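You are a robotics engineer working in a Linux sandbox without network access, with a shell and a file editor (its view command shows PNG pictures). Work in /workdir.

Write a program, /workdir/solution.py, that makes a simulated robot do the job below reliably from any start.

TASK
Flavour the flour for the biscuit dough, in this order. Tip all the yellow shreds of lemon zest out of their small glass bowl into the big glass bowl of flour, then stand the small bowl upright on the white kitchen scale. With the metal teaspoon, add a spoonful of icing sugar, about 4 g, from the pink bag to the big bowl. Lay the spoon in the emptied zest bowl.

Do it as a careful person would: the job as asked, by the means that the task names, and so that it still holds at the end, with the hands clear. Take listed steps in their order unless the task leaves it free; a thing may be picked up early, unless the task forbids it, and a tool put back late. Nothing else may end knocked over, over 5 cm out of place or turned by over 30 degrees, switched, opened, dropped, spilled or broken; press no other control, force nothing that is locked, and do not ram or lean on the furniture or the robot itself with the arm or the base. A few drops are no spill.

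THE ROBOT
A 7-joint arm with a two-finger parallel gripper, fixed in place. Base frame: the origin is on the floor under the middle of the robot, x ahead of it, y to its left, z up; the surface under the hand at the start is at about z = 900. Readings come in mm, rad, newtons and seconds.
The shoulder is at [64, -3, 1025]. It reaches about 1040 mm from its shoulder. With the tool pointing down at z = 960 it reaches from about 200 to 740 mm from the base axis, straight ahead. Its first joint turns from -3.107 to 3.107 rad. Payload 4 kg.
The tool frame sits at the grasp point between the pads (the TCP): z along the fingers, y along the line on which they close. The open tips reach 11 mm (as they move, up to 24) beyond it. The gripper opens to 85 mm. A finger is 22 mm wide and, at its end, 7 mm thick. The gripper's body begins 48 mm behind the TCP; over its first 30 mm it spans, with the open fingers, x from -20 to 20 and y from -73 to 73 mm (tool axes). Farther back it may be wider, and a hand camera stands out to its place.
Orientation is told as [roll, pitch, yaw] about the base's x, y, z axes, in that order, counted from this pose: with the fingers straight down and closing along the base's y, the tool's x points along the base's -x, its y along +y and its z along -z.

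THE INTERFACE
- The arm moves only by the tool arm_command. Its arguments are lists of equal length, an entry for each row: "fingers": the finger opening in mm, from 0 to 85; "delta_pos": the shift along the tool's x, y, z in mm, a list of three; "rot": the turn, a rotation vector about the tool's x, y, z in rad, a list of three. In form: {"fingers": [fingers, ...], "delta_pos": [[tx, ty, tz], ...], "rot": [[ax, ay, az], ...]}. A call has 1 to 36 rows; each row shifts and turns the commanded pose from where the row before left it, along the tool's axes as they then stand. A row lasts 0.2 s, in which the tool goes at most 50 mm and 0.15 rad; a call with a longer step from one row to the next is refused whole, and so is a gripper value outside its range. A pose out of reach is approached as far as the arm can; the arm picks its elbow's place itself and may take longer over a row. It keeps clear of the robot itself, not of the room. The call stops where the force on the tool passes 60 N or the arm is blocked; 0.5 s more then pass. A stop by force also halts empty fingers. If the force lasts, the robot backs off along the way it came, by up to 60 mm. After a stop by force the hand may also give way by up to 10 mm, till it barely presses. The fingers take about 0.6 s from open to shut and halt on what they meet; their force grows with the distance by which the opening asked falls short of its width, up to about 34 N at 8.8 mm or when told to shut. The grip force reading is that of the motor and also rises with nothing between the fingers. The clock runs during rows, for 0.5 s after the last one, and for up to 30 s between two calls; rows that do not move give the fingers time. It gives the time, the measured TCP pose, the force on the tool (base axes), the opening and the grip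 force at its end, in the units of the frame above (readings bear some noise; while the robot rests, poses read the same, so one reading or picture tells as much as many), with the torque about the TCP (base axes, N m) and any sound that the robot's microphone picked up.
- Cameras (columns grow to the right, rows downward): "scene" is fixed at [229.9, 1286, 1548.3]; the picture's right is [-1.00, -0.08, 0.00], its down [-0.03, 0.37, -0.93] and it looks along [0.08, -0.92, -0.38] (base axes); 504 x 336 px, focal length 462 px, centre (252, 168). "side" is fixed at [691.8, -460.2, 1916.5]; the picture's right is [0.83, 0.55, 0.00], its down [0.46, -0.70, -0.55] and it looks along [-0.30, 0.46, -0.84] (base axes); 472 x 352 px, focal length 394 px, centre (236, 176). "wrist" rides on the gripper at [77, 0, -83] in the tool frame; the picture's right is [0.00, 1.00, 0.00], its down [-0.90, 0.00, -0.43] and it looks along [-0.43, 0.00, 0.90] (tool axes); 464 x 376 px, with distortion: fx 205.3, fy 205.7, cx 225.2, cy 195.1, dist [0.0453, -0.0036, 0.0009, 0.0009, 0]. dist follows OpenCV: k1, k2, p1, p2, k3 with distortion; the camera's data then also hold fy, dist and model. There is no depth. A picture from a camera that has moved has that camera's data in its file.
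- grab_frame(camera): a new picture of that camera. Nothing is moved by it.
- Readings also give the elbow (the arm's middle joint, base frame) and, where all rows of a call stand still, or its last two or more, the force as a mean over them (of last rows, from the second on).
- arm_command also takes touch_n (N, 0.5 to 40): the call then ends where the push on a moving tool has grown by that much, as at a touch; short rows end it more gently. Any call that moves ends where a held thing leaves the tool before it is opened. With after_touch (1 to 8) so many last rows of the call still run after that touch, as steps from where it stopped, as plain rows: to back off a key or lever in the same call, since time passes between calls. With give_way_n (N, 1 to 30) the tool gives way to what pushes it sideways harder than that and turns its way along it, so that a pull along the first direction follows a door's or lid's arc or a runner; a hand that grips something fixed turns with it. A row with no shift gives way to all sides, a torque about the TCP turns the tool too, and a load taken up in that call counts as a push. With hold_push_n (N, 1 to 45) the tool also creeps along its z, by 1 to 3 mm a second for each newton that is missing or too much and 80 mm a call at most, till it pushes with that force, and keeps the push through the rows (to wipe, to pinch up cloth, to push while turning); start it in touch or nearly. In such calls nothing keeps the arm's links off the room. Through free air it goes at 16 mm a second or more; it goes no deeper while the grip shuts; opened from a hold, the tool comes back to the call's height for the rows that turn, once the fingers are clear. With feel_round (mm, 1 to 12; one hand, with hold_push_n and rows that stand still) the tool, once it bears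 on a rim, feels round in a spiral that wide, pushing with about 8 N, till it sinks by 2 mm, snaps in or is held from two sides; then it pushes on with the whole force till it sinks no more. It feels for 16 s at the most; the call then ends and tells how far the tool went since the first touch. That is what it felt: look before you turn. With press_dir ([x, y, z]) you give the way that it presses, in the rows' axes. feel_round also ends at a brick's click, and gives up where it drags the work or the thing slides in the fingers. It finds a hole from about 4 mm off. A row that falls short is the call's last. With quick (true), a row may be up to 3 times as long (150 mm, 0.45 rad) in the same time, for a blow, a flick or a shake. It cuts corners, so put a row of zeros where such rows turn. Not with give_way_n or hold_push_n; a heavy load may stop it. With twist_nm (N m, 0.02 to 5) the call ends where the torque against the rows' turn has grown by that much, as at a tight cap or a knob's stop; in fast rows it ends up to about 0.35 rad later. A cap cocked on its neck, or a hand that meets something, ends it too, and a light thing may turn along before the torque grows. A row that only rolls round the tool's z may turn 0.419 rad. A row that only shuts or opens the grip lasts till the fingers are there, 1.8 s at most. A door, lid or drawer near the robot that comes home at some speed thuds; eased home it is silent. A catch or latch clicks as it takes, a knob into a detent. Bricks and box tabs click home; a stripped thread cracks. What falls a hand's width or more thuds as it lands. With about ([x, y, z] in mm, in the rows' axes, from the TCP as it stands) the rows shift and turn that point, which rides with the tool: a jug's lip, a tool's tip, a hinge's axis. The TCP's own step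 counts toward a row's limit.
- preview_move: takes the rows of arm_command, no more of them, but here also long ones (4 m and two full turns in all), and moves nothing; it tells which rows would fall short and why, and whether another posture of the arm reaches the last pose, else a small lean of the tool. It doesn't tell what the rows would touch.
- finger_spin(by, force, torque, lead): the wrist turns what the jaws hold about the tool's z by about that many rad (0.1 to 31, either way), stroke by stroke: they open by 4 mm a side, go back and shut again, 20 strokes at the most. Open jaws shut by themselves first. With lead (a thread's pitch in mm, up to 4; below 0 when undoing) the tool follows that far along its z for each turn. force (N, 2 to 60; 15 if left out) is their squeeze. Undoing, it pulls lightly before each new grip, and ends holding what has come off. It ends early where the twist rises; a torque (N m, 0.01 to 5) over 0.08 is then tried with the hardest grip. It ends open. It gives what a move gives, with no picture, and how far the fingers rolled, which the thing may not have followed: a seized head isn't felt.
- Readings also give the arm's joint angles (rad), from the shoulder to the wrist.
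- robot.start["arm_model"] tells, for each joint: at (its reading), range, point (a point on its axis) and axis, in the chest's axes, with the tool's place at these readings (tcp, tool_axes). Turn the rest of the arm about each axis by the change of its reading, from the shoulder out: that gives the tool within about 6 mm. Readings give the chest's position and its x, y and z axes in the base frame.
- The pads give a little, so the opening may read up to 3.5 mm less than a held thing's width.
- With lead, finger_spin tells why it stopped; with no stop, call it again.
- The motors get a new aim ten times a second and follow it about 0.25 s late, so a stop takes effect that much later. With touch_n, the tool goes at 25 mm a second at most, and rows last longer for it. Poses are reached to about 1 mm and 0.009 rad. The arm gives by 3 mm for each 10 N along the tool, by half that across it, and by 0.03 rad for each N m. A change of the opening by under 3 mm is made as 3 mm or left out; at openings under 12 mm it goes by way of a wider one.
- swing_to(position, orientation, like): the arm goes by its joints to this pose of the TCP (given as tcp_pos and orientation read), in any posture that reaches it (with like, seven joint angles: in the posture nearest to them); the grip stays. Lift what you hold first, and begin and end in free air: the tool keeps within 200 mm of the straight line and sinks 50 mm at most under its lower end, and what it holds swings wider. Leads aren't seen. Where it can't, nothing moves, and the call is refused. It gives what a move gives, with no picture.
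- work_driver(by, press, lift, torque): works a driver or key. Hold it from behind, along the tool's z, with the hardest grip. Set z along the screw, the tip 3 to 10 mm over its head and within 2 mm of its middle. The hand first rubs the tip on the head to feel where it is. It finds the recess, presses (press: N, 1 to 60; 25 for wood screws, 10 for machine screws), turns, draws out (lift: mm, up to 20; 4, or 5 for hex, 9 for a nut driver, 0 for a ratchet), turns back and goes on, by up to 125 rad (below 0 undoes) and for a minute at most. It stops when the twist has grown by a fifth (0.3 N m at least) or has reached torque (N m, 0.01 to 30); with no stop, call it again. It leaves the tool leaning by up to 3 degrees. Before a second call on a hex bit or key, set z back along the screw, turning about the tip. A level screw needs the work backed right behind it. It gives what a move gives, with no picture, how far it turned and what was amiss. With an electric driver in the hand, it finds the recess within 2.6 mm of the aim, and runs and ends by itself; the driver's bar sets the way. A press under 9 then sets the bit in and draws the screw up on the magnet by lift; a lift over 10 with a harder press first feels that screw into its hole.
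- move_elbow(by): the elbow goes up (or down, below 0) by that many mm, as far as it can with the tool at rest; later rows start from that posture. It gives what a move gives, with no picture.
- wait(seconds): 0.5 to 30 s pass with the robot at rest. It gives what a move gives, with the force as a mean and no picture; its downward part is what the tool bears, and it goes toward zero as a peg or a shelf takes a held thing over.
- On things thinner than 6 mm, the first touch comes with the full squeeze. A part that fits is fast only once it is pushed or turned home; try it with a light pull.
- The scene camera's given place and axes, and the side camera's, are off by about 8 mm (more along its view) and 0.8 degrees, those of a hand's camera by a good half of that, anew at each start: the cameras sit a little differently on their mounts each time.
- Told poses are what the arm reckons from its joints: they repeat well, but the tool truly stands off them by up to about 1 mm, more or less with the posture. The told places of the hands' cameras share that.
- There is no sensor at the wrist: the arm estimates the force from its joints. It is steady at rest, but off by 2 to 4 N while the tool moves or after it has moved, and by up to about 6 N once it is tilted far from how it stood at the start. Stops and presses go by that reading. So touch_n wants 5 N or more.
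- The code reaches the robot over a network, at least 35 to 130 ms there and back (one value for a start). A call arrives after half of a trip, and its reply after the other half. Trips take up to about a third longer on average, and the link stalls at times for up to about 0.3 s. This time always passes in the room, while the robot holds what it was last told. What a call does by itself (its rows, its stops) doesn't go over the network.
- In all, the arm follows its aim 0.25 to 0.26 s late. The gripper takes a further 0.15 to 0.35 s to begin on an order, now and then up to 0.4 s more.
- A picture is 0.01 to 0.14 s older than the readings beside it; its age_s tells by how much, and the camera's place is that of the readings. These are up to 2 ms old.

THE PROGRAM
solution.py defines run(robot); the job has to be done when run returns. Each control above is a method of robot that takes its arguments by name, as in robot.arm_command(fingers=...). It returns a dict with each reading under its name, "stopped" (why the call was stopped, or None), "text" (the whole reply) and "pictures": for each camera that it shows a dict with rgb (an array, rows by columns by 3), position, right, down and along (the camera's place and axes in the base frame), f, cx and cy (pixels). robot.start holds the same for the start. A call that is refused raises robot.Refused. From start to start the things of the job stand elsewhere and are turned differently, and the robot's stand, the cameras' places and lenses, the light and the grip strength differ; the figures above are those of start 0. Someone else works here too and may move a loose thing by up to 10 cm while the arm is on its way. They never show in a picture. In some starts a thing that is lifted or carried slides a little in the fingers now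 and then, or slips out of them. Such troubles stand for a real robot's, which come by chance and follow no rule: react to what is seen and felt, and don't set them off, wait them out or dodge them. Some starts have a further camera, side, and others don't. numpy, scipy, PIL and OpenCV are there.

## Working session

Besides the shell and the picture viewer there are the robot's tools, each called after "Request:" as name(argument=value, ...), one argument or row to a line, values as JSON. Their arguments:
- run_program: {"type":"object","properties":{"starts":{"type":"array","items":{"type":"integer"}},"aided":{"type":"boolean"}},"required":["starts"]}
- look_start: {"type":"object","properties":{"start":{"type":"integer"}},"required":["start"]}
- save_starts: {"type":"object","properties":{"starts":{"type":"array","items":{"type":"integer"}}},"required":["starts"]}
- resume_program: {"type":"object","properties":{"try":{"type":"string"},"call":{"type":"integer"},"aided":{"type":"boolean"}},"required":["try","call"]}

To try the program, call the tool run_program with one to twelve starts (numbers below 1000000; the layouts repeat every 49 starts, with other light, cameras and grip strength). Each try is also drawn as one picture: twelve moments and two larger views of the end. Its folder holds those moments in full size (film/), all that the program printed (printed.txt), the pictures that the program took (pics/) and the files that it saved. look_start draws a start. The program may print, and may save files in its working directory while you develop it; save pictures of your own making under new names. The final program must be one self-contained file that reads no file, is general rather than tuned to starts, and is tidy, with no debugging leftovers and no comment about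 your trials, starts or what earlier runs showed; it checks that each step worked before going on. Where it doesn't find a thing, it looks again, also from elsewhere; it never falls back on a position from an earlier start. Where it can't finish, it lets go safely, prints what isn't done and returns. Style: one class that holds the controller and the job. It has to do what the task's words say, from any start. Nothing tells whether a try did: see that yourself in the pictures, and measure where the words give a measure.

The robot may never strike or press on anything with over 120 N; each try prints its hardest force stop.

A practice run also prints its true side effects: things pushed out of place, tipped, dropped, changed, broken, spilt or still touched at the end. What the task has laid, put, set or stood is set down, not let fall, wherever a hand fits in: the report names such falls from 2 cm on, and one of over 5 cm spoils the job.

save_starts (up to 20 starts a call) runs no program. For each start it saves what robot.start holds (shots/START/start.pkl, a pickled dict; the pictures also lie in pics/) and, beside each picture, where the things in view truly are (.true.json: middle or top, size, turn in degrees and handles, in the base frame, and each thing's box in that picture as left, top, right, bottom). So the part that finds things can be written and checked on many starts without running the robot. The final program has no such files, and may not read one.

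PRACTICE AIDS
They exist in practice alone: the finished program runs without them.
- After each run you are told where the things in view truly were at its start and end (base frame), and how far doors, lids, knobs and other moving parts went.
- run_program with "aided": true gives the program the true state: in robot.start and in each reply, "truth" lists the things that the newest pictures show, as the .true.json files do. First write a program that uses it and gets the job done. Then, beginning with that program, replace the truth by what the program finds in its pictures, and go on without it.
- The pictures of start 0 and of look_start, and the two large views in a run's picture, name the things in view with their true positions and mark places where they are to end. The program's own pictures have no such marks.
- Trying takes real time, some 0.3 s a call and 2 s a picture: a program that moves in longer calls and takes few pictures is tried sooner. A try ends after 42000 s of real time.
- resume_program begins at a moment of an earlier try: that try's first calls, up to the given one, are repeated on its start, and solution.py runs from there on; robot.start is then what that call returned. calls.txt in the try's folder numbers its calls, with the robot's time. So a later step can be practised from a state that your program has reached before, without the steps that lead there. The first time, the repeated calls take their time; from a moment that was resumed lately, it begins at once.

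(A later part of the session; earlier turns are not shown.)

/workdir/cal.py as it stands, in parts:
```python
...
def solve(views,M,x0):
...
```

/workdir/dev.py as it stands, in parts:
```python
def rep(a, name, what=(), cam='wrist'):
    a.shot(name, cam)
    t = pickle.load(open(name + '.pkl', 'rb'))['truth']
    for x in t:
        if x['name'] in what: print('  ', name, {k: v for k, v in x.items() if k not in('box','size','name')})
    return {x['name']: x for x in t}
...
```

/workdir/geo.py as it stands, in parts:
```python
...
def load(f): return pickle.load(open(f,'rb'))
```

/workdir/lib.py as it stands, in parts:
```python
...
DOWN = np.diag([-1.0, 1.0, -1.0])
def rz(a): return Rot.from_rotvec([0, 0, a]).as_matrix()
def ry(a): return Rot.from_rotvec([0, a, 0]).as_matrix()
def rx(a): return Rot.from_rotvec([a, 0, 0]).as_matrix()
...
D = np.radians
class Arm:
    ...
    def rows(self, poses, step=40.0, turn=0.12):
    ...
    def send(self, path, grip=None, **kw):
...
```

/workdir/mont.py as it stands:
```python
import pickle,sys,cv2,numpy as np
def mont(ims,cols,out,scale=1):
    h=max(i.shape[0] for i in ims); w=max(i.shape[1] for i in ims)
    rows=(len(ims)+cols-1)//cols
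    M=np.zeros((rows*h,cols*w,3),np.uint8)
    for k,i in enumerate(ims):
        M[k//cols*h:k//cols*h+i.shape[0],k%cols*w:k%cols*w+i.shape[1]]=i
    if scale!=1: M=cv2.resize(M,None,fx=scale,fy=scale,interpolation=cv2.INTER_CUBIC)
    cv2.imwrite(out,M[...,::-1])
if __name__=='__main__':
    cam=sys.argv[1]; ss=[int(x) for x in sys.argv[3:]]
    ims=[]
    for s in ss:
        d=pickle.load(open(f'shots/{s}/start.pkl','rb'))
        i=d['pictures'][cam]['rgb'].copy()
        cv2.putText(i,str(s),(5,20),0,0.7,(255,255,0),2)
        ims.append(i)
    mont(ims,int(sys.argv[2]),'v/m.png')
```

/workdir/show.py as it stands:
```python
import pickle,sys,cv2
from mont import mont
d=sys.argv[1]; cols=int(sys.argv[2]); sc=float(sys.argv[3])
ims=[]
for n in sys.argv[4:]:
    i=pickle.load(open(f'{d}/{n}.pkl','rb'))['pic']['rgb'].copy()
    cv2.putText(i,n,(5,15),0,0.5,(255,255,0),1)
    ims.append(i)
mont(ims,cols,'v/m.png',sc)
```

```bash
cd /workdir && grep -v '!!' runs/016_start0/printed.txt | cut -c1-190; python3 show.py runs/016_start0 4 0.9 l0 l960 l950 l945 l940 l936 open up
```

```text
move t=153.4 [ 679.    63.2 1042.4] err [ 0.3 -0.3 -0.6] 0.006 F [1.6, -0.2, -0.4] T [0.02, 0.17, 0.26] w 8.0 g 34.1 None q [-0.3   0.63 -0.62  1.16  0.24  1.13  2.27]
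   l0 {'centre': [665.0, 84.0, 1013.0], 'yaw': 139.0, 'tilt': 23, 'foot_top_z': [978.0, 1047.0], 'handles': [[679.0, 72.0, 1020.0]]}
move t=156.2 [ 678.3   61.9 1003. ] err [-0.4 -1.6 -0. ] 0.006 F [1.4, 1.1, 1.7] T [-0.01, 0.28, 0.16] w 8.0 g 33.7 None q [-0.31  0.65 -0.61  1.25  0.26  1.02  2.26]
   l960 {'centre': [644.0, 102.0, 951.0], 'yaw': -77.0, 'tilt': 0, 'foot_top_z': [918.0, 983.0]}
   l960 {'centre': [664.0, 83.0, 973.0], 'yaw': 139.0, 'tilt': 23, 'foot_top_z': [939.0, 1008.0], 'handles': [[678.0, 71.0, 981.0]]}
move t=157.5 [678.4  62.8 993.4] err [-0.3 -0.7  0.4] 0.006 F [0.0, 0.5, 3.3] T [0.0, 0.15, 0.31] w 8.0 g 33.7 None q [-0.31  0.66 -0.61  1.27  0.26  1.    2.26]
   l950 {'centre': [647.0, 100.0, 955.0], 'yaw': -77.0, 'tilt': 7, 'foot_top_z': [909.0, 1000.0]}
   l950 {'centre': [665.0, 84.0, 963.0], 'yaw': 140.0, 'tilt': 25, 'foot_top_z': [927.0, 999.0], 'handles': [[678.0, 72.0, 971.0]]}
move t=158.5 [678.2  62.5 990.9] err [-0.5 -1.   2.9] 0.004 F [0.3, -0.1, 7.2] T [0.09, 0.28, 0.19] w 2.8 g 28.8 None q [-0.32  0.66 -0.61  1.28  0.26  0.99  2.26]
   l945 {'centre': [648.0, 99.0, 955.0], 'yaw': -78.0, 'tilt': 9, 'foot_top_z': [908.0, 1003.0]}
   l945 {'centre': [662.0, 82.0, 963.0], 'yaw': 148.0, 'tilt': 81, 'foot_top_z': [924.0, 1002.0], 'handles': [[677.0, 72.0, 970.0]]}
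move t=159.7 [678.4  63.7 991.2] err [-0.3  0.2  8.2] 0.006 F [1.1, -0.7, 2.4] T [0.21, 0.34, 0.32] w 2.8 g 28.0 stopped in row 2: the force on the tool changed by as much as was asked; the 
   l940 {'centre': [648.0, 99.0, 955.0], 'yaw': -78.0, 'tilt': 8, 'foot_top_z': [908.0, 1002.0]}
   l940 {'centre': [662.0, 82.0, 964.0], 'yaw': 148.0, 'tilt': 80, 'foot_top_z': [924.0, 1003.0], 'handles': [[677.0, 73.0, 970.0]]}
move t=160.9 [678.2  62.8 991.4] err [-0.5 -0.7 12.4] 0.006 F [1.1, -0.1, 2.6] T [-0.03, 0.27, 0.25] w 2.8 g 28.4 stopped in row 3: the force on the tool changed by as much as was asked; the
   l936 {'centre': [648.0, 99.0, 955.0], 'yaw': -78.0, 'tilt': 8, 'foot_top_z': [908.0, 1002.0]}
   l936 {'centre': [662.0, 82.0, 964.0], 'yaw': 148.0, 'tilt': 80, 'foot_top_z': [924.0, 1003.0], 'handles': [[677.0, 72.0, 970.0]]}
move t=162.1 [678.   62.8 990.4] err [-0.7 -0.7 -1. ] 0.006 F [1.5, 0.8, 0.7] T [-0.01, 0.39, 0.12] w 22.0 g 0.0 None q [-0.31  0.66 -0.61  1.28  0.26  0.99  2.26]
move t=162.9 [678.1  62.8 990.4] err [-0.6 -0.7 -1. ] 0.006 F [1.2, 0.9, 0.4] T [-0.02, 0.39, 0.1] w 22.0 g 0.1 None q [-0.31  0.66 -0.61  1.28  0.26  0.99  2.26]
   open {'centre': [646.0, 100.0, 951.0], 'yaw': -81.0, 'tilt': 0, 'foot_top_z': [918.0, 983.0]}
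   open {'centre': [656.0, 82.0, 960.0], 'yaw': 151.0, 'tilt': 33, 'foot_top_z': [915.0, 1004.0], 'handles': [[671.0, 74.0, 970.0]]}
move t=165.5 [ 679.    62.6 1081.5] err [ 0.3 -0.9  0.1] 0.004 F [-0.9, 0.5, -1.0] T [-0.16, -0.06, -0.07] w 22.0 g 0.2 None q [-0.29  0.61 -0.63  1.05  0.24  1.25  2.27]
   up {'centre': [646.0, 100.0, 951.0], 'yaw': -81.0, 'tilt': 0, 'foot_top_z': [918.0, 983.0]}
   up {'centre': [656.0, 82.0, 960.0], 'yaw': 151.0, 'tilt': 33, 'foot_top_z': [915.0, 1004.0], 'handles': [[671.0, 74.0, 970.0]]}
```

View /workdir/v/m.png

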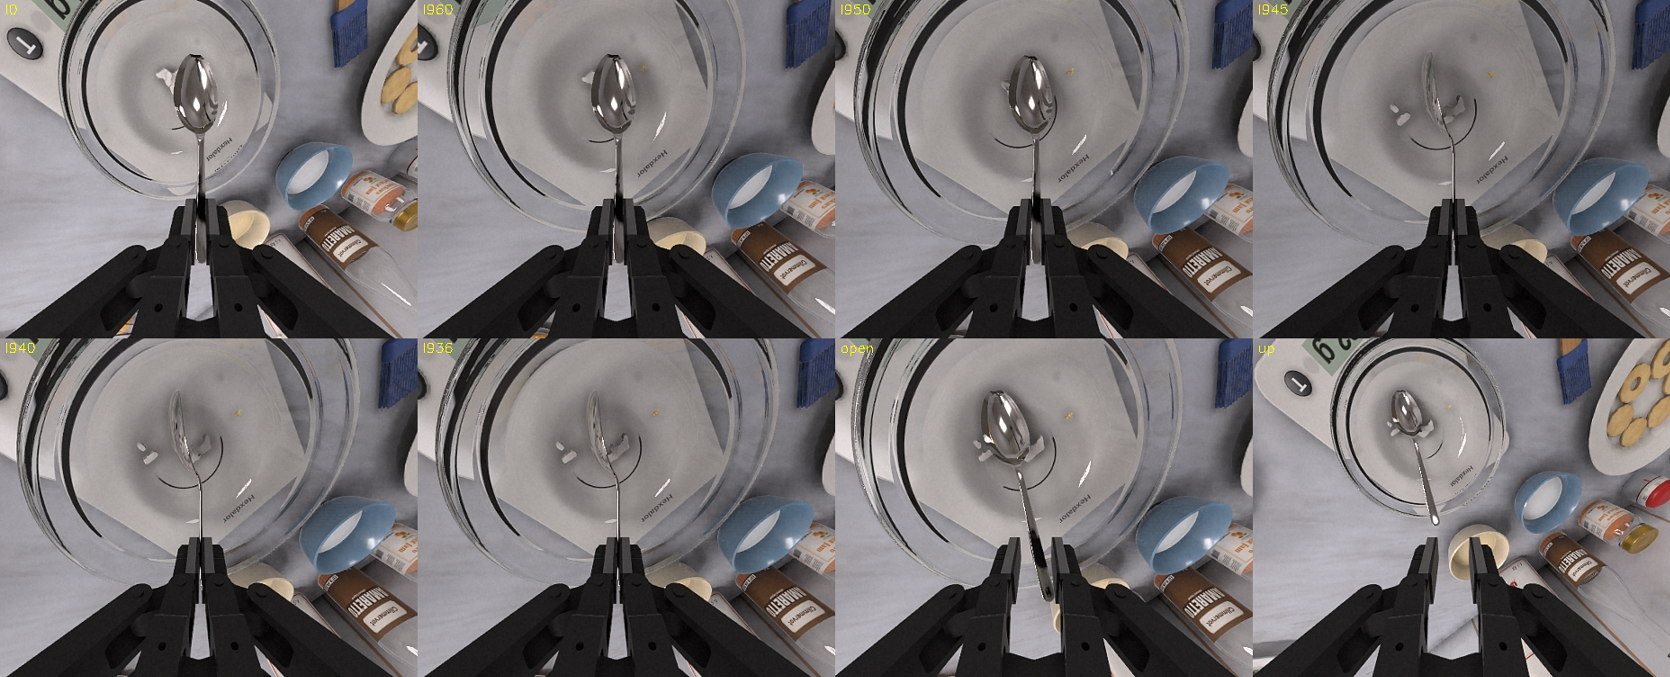

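```bash
cd /workdir && cat > p9.py <<'EOF'
def run(robot):
    a = Arm(robot); a.grip = 0
    B = np.array([480, -130.])
    gR = rx(D(-8)) @ ry(-D(30)) @ DOWN
    gp = np.array([0, 70.0, -8])
    Rb = rz(D(90))
    def pose(al, dz=0, du=0):
        R = Rb @ ry(D(al))
        lip = np.array([B[0], B[1] + du, 1075 + dz])
        c = lip - R @ np.array([75, 0, 0])
        return c + R @ gp, R @ gR
    rep(a, 'w0', ['zest bowl'])
    a.send([pose(135, dz) for dz in (20, -10, 20, -10, 20, -10, 0)])
    rep(a, 'w1', ['zest bowl'])
    a.send([pose(135, dz) for dz in (40, 40, -20, -20, 40, 40, -20, -20, 40, 40, -20, -20, 0)], quick=True)
    rep(a, 'w2', ['zest bowl'])
    a.send([pose(al, 20) for al in (140, 145, 150)])
    robot.wait(seconds=1)
    rep(a, 'w3', ['zest bowl'])
    rep(a, 's3', [], 'side')
    a.send([pose(al, 20) for al in (130, 130, 150, 150, 130, 130, 150, 150)], quick=True)
    rep(a, 'w4', ['zest bowl'])
    a.send(a.rows([pose(x) for x in np.arange(130, -1, -5)]))
    rep(a, 'back', ['zest bowl'])
EOF
cat lib.py kin.py dev.py p9.py > solution.py
```

```text
(no output)
```

Request:
resume_program(
  try="014_start0",
  call=38,
  aided=true,
)

```text
start 0: the program ran to its end; ended at 54 s after 13 calls; force stops 0; side effects: zest bowl is still touched; picture: runs/017_start0/film.png
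truly, at the start (base frame, mm): zest bowl middle [390.0, 130.0, 933.0], turned -90.0 degrees; glass mixing bowl middle [480.0, -130.0, 959.0], turned -90.0 degrees; kitchen scale pan top [653.0, 106.0, 918.0], turned -87.0 degrees; teaspoon middle [278.0, 414.0, 907.0], turned -70.0 degrees; bag of icing sugar middle [327.0, -351.0, 969.0], turned -96.0 degrees; kitchen scale tare button middle [552.0, 45.0, 919.0], slid to -0.0 (shut 0.0, open 2.0)
truly, at the end (base frame, mm): zest bowl middle [477.0, -202.0, 1041.0], turned -87.0 degrees; glass mixing bowl middle [480.0, -130.0, 959.0], turned -90.0 degrees; kitchen scale pan top [653.0, 106.0, 918.0], turned -87.0 degrees; teaspoon middle [278.0, 414.0, 907.0], turned -70.0 degrees; bag of icing sugar middle [327.0, -351.0, 969.0], turned -96.0 degrees; top baking unit drawer middle [484.0, -238.0, 771.0], slid to 0.0 (shut 0.0, open 475.0); kitchen scale tare button middle [552.0, 45.0, 919.0], slid to -0.0 (shut 0.0, open 2.0); whisk middle [589.0, -403.0, 922.0], turned 62.0 degrees; kitchen scale middle [635.0, 105.0, 909.0], turned -87.0 degrees; butter chunk middle [762.0, -406.0, 921.0]; second baking unit drawer middle [484.0, -238.0, 629.0], slid to 0.0 (shut 0.0, open 475.0)
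truly, parts that move: kitchen scale tare button slides from 0 (shut) to 2 (open) mm: -0 at the start, -0 to -0 on the way, -0 at the end; top baking unit drawer slides from 0 (shut) to 475 (open) mm: 0 at the start, 0 to 0 on the way, 0 at the end; second baking unit drawer slides from 0 (shut) to 475 (open) mm: 0 at the start, 0 to 0 on the way, 0 at the end
   w0 {'centre': [477.0, -107.0, 1153.0], 'yaw': 86.0, 'tilt': 134, 'foot_top_z': [1075.0, 1231.0]}
move t=38.6 [ 409.8  -82.5 1133.3] err [-0.2  0.1 -0.4] 0.007 F [-1.6, 0.8, -0.7] T [0.5, 0.14, 0.58] w 6.0 g 32.6 None q [ 1.34  1.06  1.2   2.11  0.94  1.16 -2.26]
   w1 {'centre': [477.0, -107.0, 1153.0], 'yaw': 86.0, 'tilt': 135, 'foot_top_z': [1074.0, 1231.0]}
move t=41.8 [ 409.9  -82.5 1133.8] err [-0.1  0.1  0.1] 0.009 F [-2.3, 1.5, -2.8] T [0.32, 0.36, 0.68] w 6.0 g 33.0 None q [ 1.34  1.06  1.2   2.11  0.94  1.16 -2.25]
   w2 {'centre': [477.0, -107.0, 1153.0], 'yaw': 86.0, 'tilt': 135, 'foot_top_z': [1075.0, 1231.0]}
move t=43.0 [ 410.3  -69.  1139.1] err [ 0.3  0.  -0.3] 0.005 F [-1.4, 1.8, -1.3] T [0.51, 0.32, 0.62] w 6.0 g 32.6 None q [ 1.31  1.29  1.18  2.14  0.99  1.18 -2.37]
   w3 {'centre': [478.0, -87.0, 1164.0], 'yaw': 86.0, 'tilt': 150, 'foot_top_z': [1094.0, 1233.0]}
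move t=47.3 [ 410.1  -68.7 1138.7] err [ 0.1  0.3 -0.7] 0.007 F [-1.5, 3.0, -2.0] T [0.44, 0.17, 0.43] w 6.0 g 32.8 None q [ 1.29  1.25  1.12  2.14  1.02  1.23 -2.41]
   w4 {'centre': [477.0, -86.0, 1163.0], 'yaw': 87.0, 'tilt': 150, 'foot_top_z': [1094.0, 1233.0]}
move t=53.7 [ 409.5 -204.7 1069.8] err [-0.5  0.3  2.8] 0.021 F [-0.6, 0.7, 3.6] T [0.13, -0.13, 0.49] w 6.0 g 33.1 None q [ 1.53 -0.86  1.57  1.43  0.34  1.59 -1.41]
   back {'centre': [477.0, -202.0, 1041.0], 'yaw': -87.0, 'tilt': 4, 'foot_top_z': [1002.0, 1079.0]}
```

```bash
cd /workdir && python3 show.py runs/017_start0 3 1.3 w0 w1 w2 w3 w4 s3
```

```text
(no output)
```

View /workdir/v/m.png

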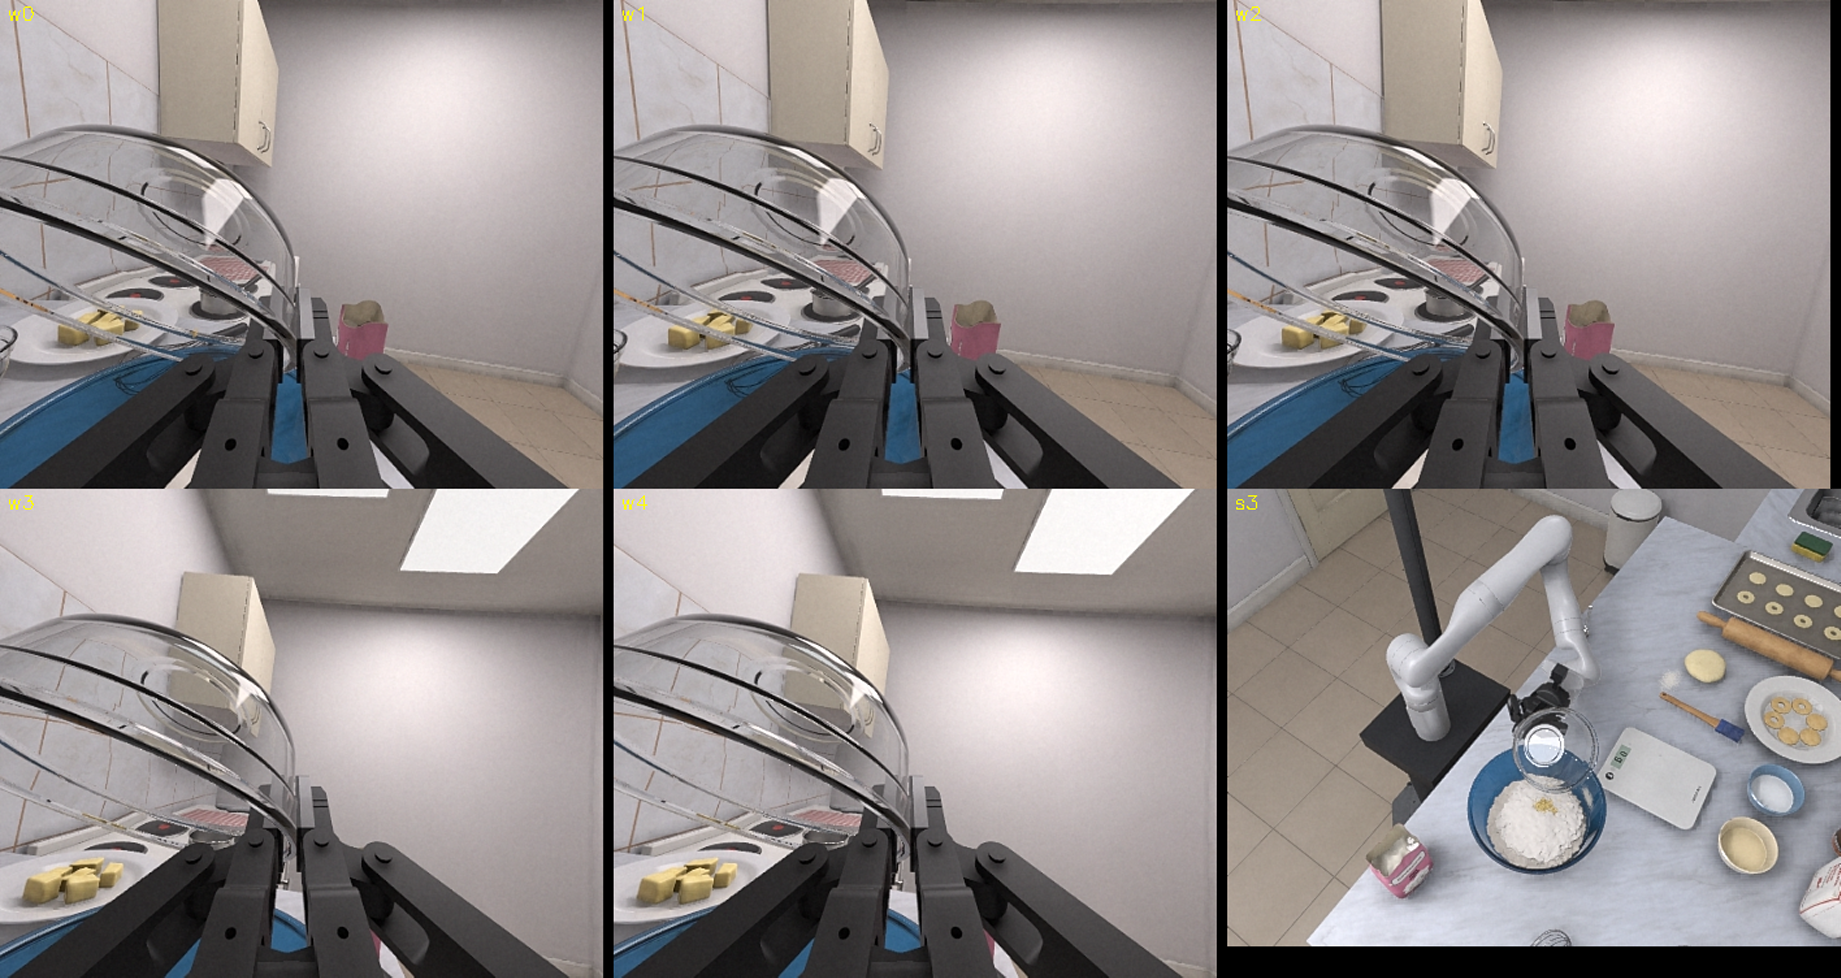

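```bash
cd /workdir && ls runs/006_start0 runs/007_start0 | head -60; python3 - <<'EOF'
import pickle,cv2,numpy as np,glob
from mont import mont
ims=[]
for f in ['runs/017_start0/back.pkl']+sorted(glob.glob('runs/00[67]_start0/back.pkl'))+sorted(glob.glob('runs/00[67]_start0/w120.pkl'))+['runs/017_start0/w0.pkl','runs/017_start0/w2.pkl','runs/017_start0/w4.pkl']:
    i=pickle.load(open(f,'rb'))['pic']['rgb'][60:320,0:260].copy(); ims.append(i); print(f)
mont(ims,3,'v/m.png',2.3)
EOF
```

```text
runs/006_start0:
at.pkl
back.pkl
calls.txt
closed.pkl
film
film.png
lift.pkl
lifts.pkl
pics
pre.pkl
printed.txt
s105.pkl
s120.pkl
s135.pkl
s40.pkl
s70.pkl
s90.pkl
solution.py
w105.pkl
w120.pkl
w135.pkl
w40.pkl
w70.pkl
w90.pkl

runs/007_start0:
calls.txt
down.pkl
film
film.png
pics
pre.pkl
printed.txt
rel.pkl
solution.py
top.pkl
runs/017_start0/back.pkl
runs/006_start0/back.pkl
runs/006_start0/w120.pkl
runs/017_start0/w0.pkl
runs/017_start0/w2.pkl
runs/017_start0/w4.pkl
```

View /workdir/v/m.png

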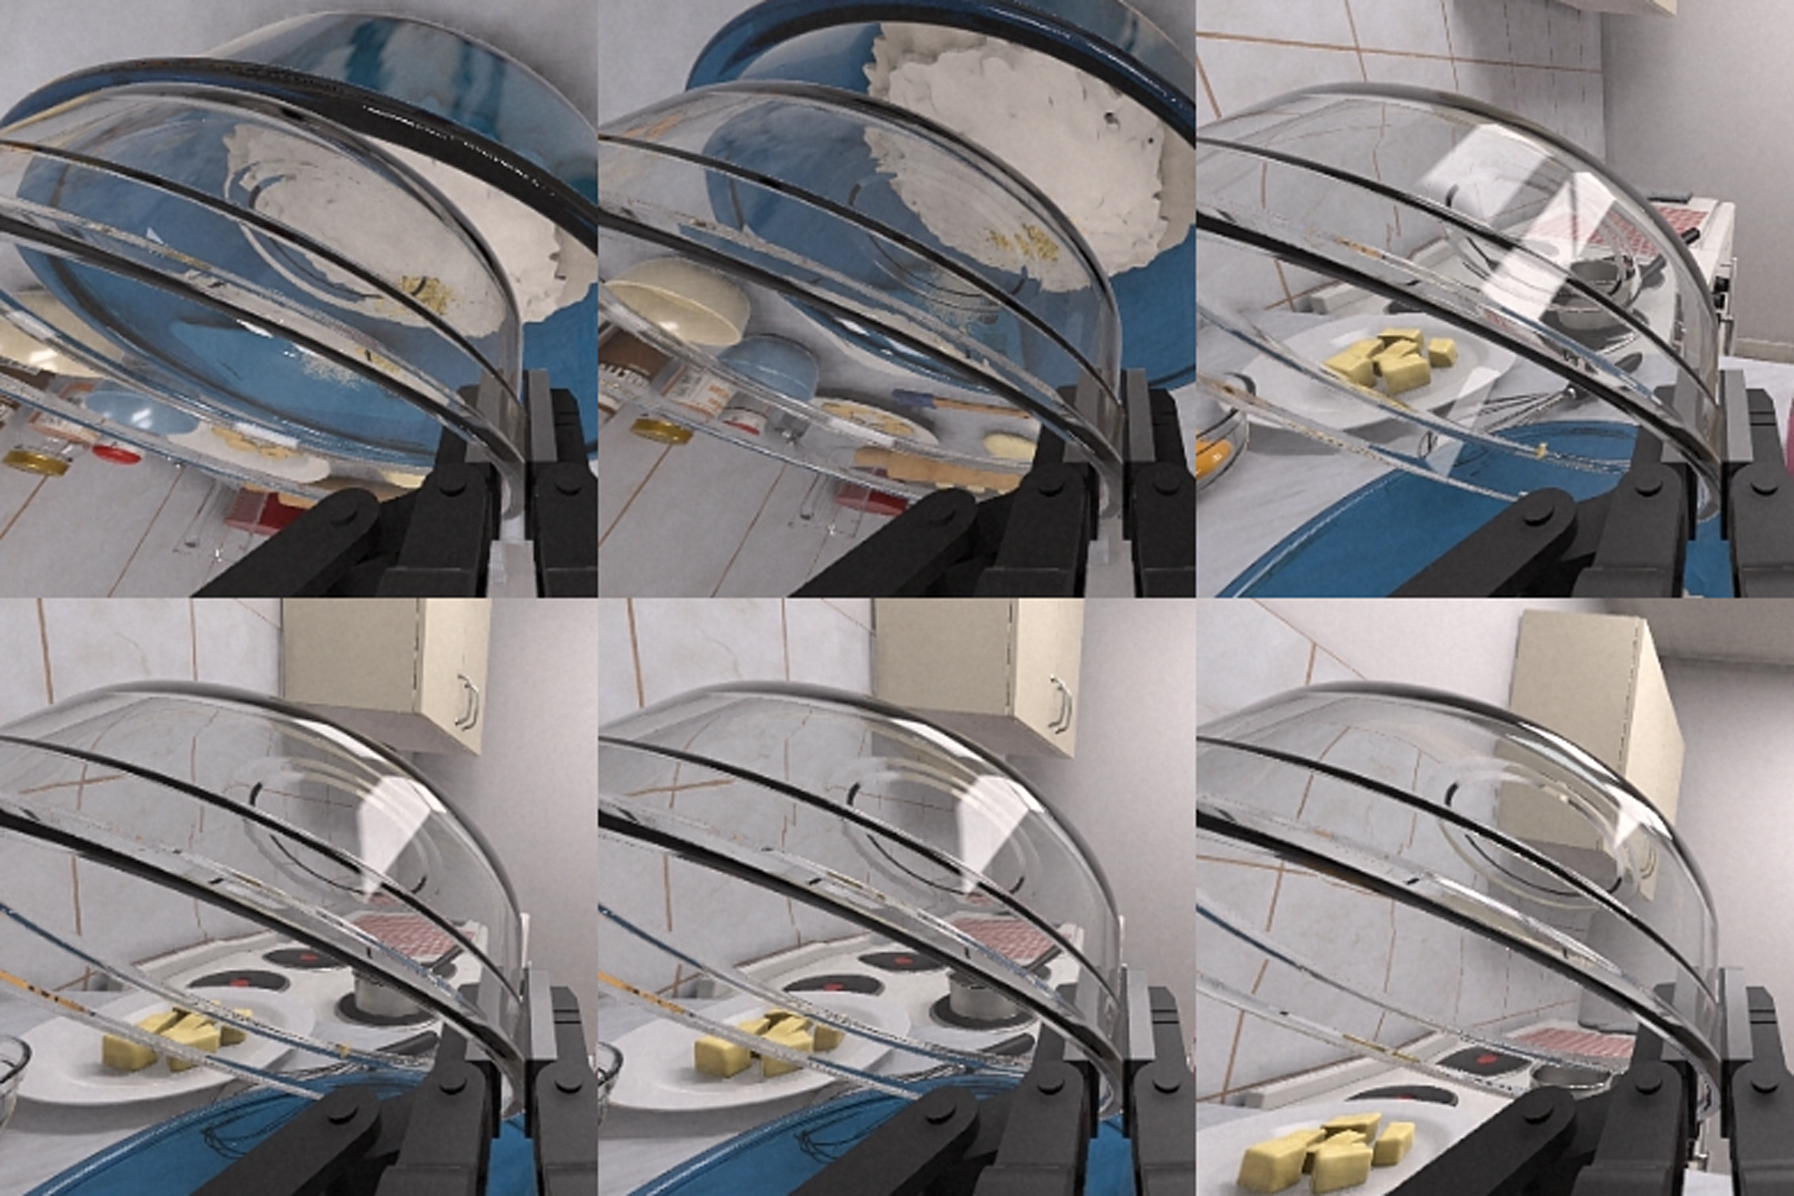

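```bash
cd /workdir && for r in 008 009 010 011; do echo "== $r"; grep -E "refus|^ok|stage|swing|posture|Refused" runs/${r}_start0/printed.txt | cut -c1-260; done; python3 - <<'EOF'
import pickle,cv2,numpy as np,json
from mont import mont
ims=[]
for s,c in ((0,'side'),(0,'scene'),(5,'side'),(5,'scene'),(9,'side'),(9,'scene')):
    p=pickle.load(open(f'shots/{s}/start.pkl','rb'))['pictures'][c]; ims.append(cv2.resize(p['rgb'],(504,352)) if 0 else np.pad(p['rgb'],((0,352-p['rgb'].shape[0]),(0,504-p['rgb'].shape[1]),(0,0))))
mont(ims,3,'v/m.png',1.2)
import glob
for s in range(0,49):
    t=[x for f in glob.glob(f'shots/{s}/pics/*.true.json') for x in (lambda j: j if isinstance(j,list) else j['things'])(json.load(open(f))) if x['name']=='teaspoon']
    print(s, t[0]['tilt'] if t else None, end='; ')
EOF
```

```text
== 008
posture 0.16 (array([ 1.34,  0.7 ,  0.17,  0.71,  0.13,  2.  , -2.38]), array([ 1.36,  0.76,  0.16,  1.19,  0.11,  1.48, -2.47]))
    swing(a, K, [(p + [0, 0, 180], R), (p, R)])
  File "solution.py", line 172, in swing
    r = a.robot.swing_to(position=list(map(float, p)), orientation=Rot.from_matrix(R @ DOWN.T).as_euler('xyz').tolist(), like=q.tolist())
Refused: it found no way there; nothing moved
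== 009
ok 58.7 [ 473.  210. 1184.] [ 2.61 -0.44  1.47  1.4   0.74  1.53 -1.08] [2.604, -0.428, 1.494, 1.395, 0.71, 1.522, -1.058] [473.3, 208.9, 1184.3] : [[1.0, 0.0, 0.0], [0.0, 1.0, 0.0], [0.0, 0.0, 1.0]]
ok 60.9 [ 493.  215. 1218.] [ 2.61 -0.44  1.47  1.3   0.74  1.53 -0.58] [2.608, -0.431, 1.485, 1.3, 0.723, 1.525, -0.571] [493.0, 214.6, 1217.5] : [[1.0, 0.0, 0.0], [0.0, 1.0, 0.0], [0.0, 0.0, 1.0]]
ok 63.1 [ 450.  200. 1200.] [ 2.13 -0.26  1.09  1.62  0.73  1.32 -1.08] [2.023, -0.215, 1.052, 1.621, 0.67, 1.271, -1.028] [450.0, 199.7, 1199.1] : [[1.0, 0.0, 0.0], [0.0, 1.0, 0.0], [0.0, 0.0, 1.0]]
ok 68.6 [ 450.  200. 1200.] [ 0.43  0.14 -0.03  1.25 -0.02  1.52 -0.  ] [0.469, 0.131, 0.017, 1.253, -0.028, 1.517, 0.007] [449.4, 200.3, 1200.1] : [[1.0, 0.0, 0.0], [0.0, 1.0, 0.0], [0.0, 0.0, 1.0]]
ok 75.1 [ 350.  350. 1200.] [ 0.83  0.16 -0.03  1.23 -0.02  1.5  -2.  ] [0.852, 0.155, -0.003, 1.229, -0.031, 1.496, -1.99] [349.6, 350.4, 1200.1] : [[1.0, 0.0, 0.0], [0.0, 1.0, 0.0], [0.0, 0.0, 1.0]]
ok 77.3 [ 261.  458. 1106.] [ 1.34  0.7   0.17  0.71  0.13  2.   -2.38] [1.339, 0.7, 0.164, 0.707, 0.134, 2.002, -2.388] [260.8, 459.2, 1107.2] : [[1.0, 0.0001, 0.0], [-0.0001, 1.0, 0.0], [0.0, 0.0, 1.0]]
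ok 78.1 [ 261.  458. 1106.] [ 1.34  0.7   0.17  0.71  0.13  2.   -2.38] [1.337, 0.7, 0.162, 0.709, 0.133, 2.0, -2.386] [261.0, 459.0, 1106.8] : [[1.0, 0.0, 0.0], [0.0, 1.0, 0.0], [0.0, 0.0, 1.0]]
== 010
posture 0.16 (array([ 1.34,  0.7 ,  0.17,  0.71,  0.13,  2.  , -2.38]), array([ 1.36,  0.76,  0.16,  1.19,  0.11,  1.48, -2.47]))
swing 78.9 [-0.5 -0.2  0.6] [1.337, 0.7, 0.162, 0.709, 0.133, 2.0, -2.386] None : [[1.0, 0.0, 0.0], [0.0, 1.0, 0.0], [0.0, 0.0, 1.0]]
== 011
0 0; 1 0; 2 0; 3 0; 4 0; 5 0; 6 0; 7 0; 8 0; 9 0; 10 0; 11 0; 12 0; 13 0; 14 0; 15 0; 16 0; 17 0; 18 0; 19 0; 20 0; 21 0; 22 0; 23 0; 24 0; 25 0; 26 0; 27 0; 28 0; 29 0; 30 0; 31 0; 32 0; 33 0; 34 0; 35 0; 36 0; 37 0; 38 0; 39 0; 40 0; 41 0; 42 0; 43 0; 44 0; 45 0; 46 0; 47 0; 48 0; 
```

View /workdir/v/m.png

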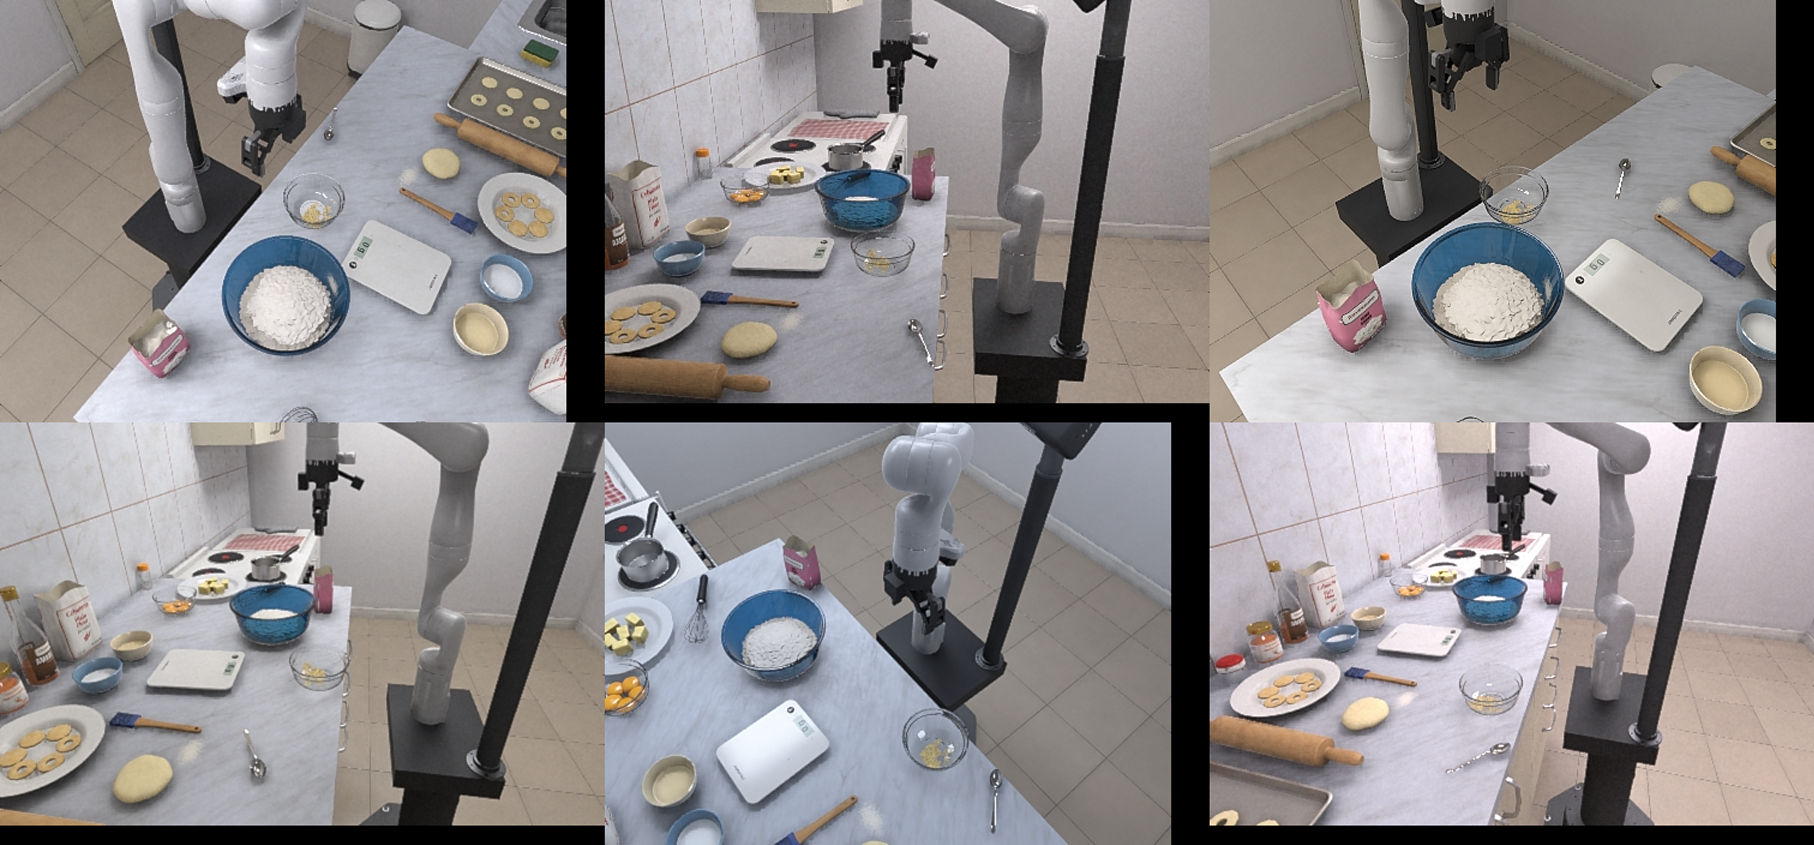

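```bash
cd /workdir && python3 - <<'EOF'
import pickle,numpy as np
def ray(s,c,u,v):
    p=pickle.load(open(f'shots/{s}/start.pkl','rb'))['pictures'][c]
    d=np.array(p['along'])+np.array(p['right'])*(u/1.2-p['cx'])/p['f']+np.array(p['down'])*(v/1.2-p['cy'])/p['f']
    return np.array(p['position']),d/np.linalg.norm(d)
R=[ray(0,'side',198,167),ray(0,'scene',1070-605,345),ray(5,'side',1432-1210,160),ray(5,'scene',487,765-422),ray(9,'side',990-605,660-422),ray(9,'scene',1645-1210,735-422)]
for S in (R,R[:2],R[2:4],R[4:]):
    A=sum(np.eye(3)-np.outer(d,d) for p,d in S); b=sum((np.eye(3)-np.outer(d,d))@p for p,d in S); print(np.linalg.solve(A,b))
EOF
cat runs/011_start0/printed.txt | cut -c1-250 | head -20; cat runs/007_start0/printed.txt | cut -c1-220; python3 show.py runs/006_start0 3 1.2 pre at closed lift w40 w70
```

```text
[-60.84533932 173.01485554 744.6414391 ]
[-57.43618715 172.94868173 739.25250706]
[-60.15744529 169.50175481 755.87219325]
[-65.44622676 171.22096558 734.71834094]
move t=82.2 [352.4 523.7 977.1] err [0.1 0.3 0.8] 0.002 F [0.5, 0.6, -1.4] T [-0.14, -0.07, 0.08] w 22.0 g 0.1 None q [ 1.18  1.11  0.2   0.27  0.03  2.05 -2.48]
   sp_pre {'centre': [359.0, 476.0, 907.0], 'yaw': -82.0, 'tilt': 18, 'foot_top_z': [896.0, 919.0], 'handles': [[357.0, 495.0, 907.0]]}
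move t=83.4 [351.9 523.9 935.2] err [-0.4  0.5  0.9] 0.005 F [-0.1, 0.5, 0.3] T [-0.05, -0.08, 0.09] w 22.0 g 0.0 None q [ 1.2   1.09  0.2   0.47  0.03  1.88 -2.5 ]
move t=85.9 [352.  524.2 926. ] err [-0.3  0.8  5.7] 0.004 F [-0.5, 0.2, 1.2] T [-0.02, 0.01, 0.25] w 22.4 g 0.0 stopped in row 10: the force on the tool changed by as much as was asked; the commanded pose now lies on the row's line, as far along as 
   !! stopped in row 10: the force on the tool changed by as much as was asked; the commanded pose now lies on the row's line, as far along as the tool got
expected [352.33752415 523.40597892 926.31484448] [352.33752415 523.40597892 926.        ]
   sp_at {'centre': [359.0, 476.0, 907.0], 'yaw': -82.0, 'tilt': 18, 'foot_top_z': [896.0, 919.0], 'handles': [[357.0, 495.0, 907.0]]}
move t=86.7 [352.2 524.3 926.1] err [-0.1  0.9 -0.4] 0.005 F [-0.5, 0.2, 0.1] T [-0.02, -0.02, 0.25] w 22.4 g 0.3 None q [ 1.2   1.09  0.2   0.49  0.03  1.85 -2.5 ]
move t=88.0 [352.2 525.5 932.3] err [-0.1  2.1  5.8] 0.008 F [-0.6, 1.3, 7.9] T [0.13, -0.09, 0.12] w 2.4 g 27.6 None q [ 1.2   1.08  0.2   0.48  0.03  1.86 -2.5 ]
move t=88.8 [352.2 525.5 932.3] err [-0.1  2.1  5.8] 0.008 F [-0.4, 1.0, 7.8] T [0.15, -0.08, 0.11] w 2.4 g 28.0 None q [ 1.2   1.08  0.2   0.48  0.03  1.86 -2.5 ]
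[-0.52, 1.11, 7.66]
   sp_closed {'centre': [358.0, 476.0, 910.0], 'yaw': -77.0, 'tilt': 90, 'foot_top_z': [890.0, 931.0], 'handles': [[354.0, 495.0, 909.0]]}
move t=91.2 [352.8 524.  965.8] err [ 0.5  0.6 -0.7] 0.002 F [-0.3, 0.6, -1.7] T [-0.2, -0.02, 0.14] w 2.4 g 28.1 None q [ 1.18  1.1   0.21  0.33  0.03  2.   -2.48]
   sp_lift {'centre': [358.0, 475.0, 944.0], 'yaw': -77.0, 'tilt': 90, 'foot_top_z': [924.0, 965.0], 'handles': [[354.0, 494.0, 942.0]]}
move t=92.9 [ 314.9  449.  1097.6] err [ 12.6  25.6 -48.9] 0.007 F [0.1, 0.7, -1.3] T [-0.16, 0.13, 0.22] w 2.4 g 28.2 None q [ 1.26  0.78  0.35  0.6  -0.01  2.05 -2.41]
   !! : [[1.0, 0.0, 0.0], [0.0, 1.0, 0.0], [0.0, 0.0, 1.0]]
   sp_up {'centre': [321.0, 400.0, 1076.0], 'yaw': -77.0, 'tilt': 91, 'foot_top_z': [1056.0, 1096.0], 'handles': [[317.0, 419.0, 1074.0]]}
move t=45.9 [ 584.7   90.1 1113.2] err [-0.1  0.2 -1.8] 0.007 F [1.4, -0.4, -3.7] T [0.11, 0.2, 0.27] w 6.0 g 33.3 None q [ 2.48 -0.84  1.79  1.03  0.34  1.61 -1.82]
move t=47.5 [584.7  89.7 990.5] err [-0.1 -0.2  0.5] 0.013 F [-0.5, -0.1, 2.7] T [0.11, -0.39, 0.28] w 6.0 g 33.5 None q [ 2.4  -0.95  1.83  1.34  0.41  1.29 -1.78]
   pre {'centre': [648.0, 104.0, 956.0], 'yaw': -77.0, 'tilt': 9, 'foot_top_z': [911.0, 1000.0]}
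move t=48.8 [585.3  89.  989.3] err [ 0.5 -0.9 24.3] 0.025 F [2.2, -0.5, 1.8] T [0.09, -0.2, 0.14] w 6.0 g 33.0 stopped in row 3: the force on the tool changed by as much as was asked; the commanded pose now lies on the 
   !! stopped in row 3: the force on the tool changed by as much as was asked; the commanded pose now lies on the row's line, as far along as the tool got
   down {'centre': [649.0, 103.0, 955.0], 'yaw': -77.0, 'tilt': 8, 'foot_top_z': [912.0, 999.0]}
move t=50.0 [584.5  88.7 988.4] err [-0.8 -0.3 -0.9] 0.027 F [1.3, -0.5, -0.9] T [0.13, 0.01, 0.15] w 30.0 g 0.0 None q [ 2.41 -0.96  1.84  1.32  0.41  1.31 -1.78]
move t=50.7 [584.5  88.6 988.5] err [-0.8 -0.4 -0.8] 0.027 F [1.5, -0.1, -0.9] T [0.08, 0.03, 0.17] w 30.0 g 0.1 None q [ 2.41 -0.96  1.84  1.32  0.41  1.31 -1.78]
move t=52.8 [ 587.    88.2 1067.5] err [ 1.7 -0.8 -1.8] 0.027 F [2.6, 0.3, 0.1] T [0.01, 0.13, 0.23] w 30.0 g 0.1 None q [ 2.45 -0.88  1.8   1.14  0.35  1.5  -1.8 ]
   rel {'centre': [644.0, 102.0, 951.0], 'yaw': -77.0, 'tilt': 0, 'foot_top_z': [918.0, 983.0]}
move t=56.3 [ 563.2  100.  1119.6] err [ 3.2  0.  -0.4] 0.026 F [-0.3, -0.7, 0.3] T [0.12, 0.04, 0.17] w 85.2 g 0.0 None q [ 2.51 -0.64  1.55  1.42  0.89  1.5  -0.84]
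   top {'centre': [644.0, 102.0, 951.0], 'yaw': -77.0, 'tilt': 0, 'foot_top_z': [918.0, 983.0]}
move t=57.7 [ 451.9  199.8 1151.6] err [ 1.9 -0.2  1.6] 0.023 F [0.1, 1.1, -0.3] T [-0.05, 0.03, 0.05] w 85.2 g 0.1 None q [ 2.61 -0.44  1.47  1.5   0.74  1.53 -1.08]
posture 0.14 (array([ 1.34,  0.71,  0.17,  0.7 ,  0.13,  2.  , -2.38]), array([ 1.36,  0.76,  0.16,  1.18,  0.11,  1.48, -2.48]))
Traceback (most recent call last):
  File "solution.py", line 177, in run
    swing(a, K, [(p + [0, 0, 180], R), (p, R)])
    ~~~~~^^^^^^^^^^^^^^^^^^^^^^^^^^^^^^^^^^^^^^
  File "solution.py", line 147, in swing
    r = a.robot.swing_to(position=list(map(float, p)), orientation=Rot.from_matrix(R @ DOWN.T).as_euler('xyz').tolist(), like=Q[0].tolist())
Refused: it found no way there; nothing moved
```

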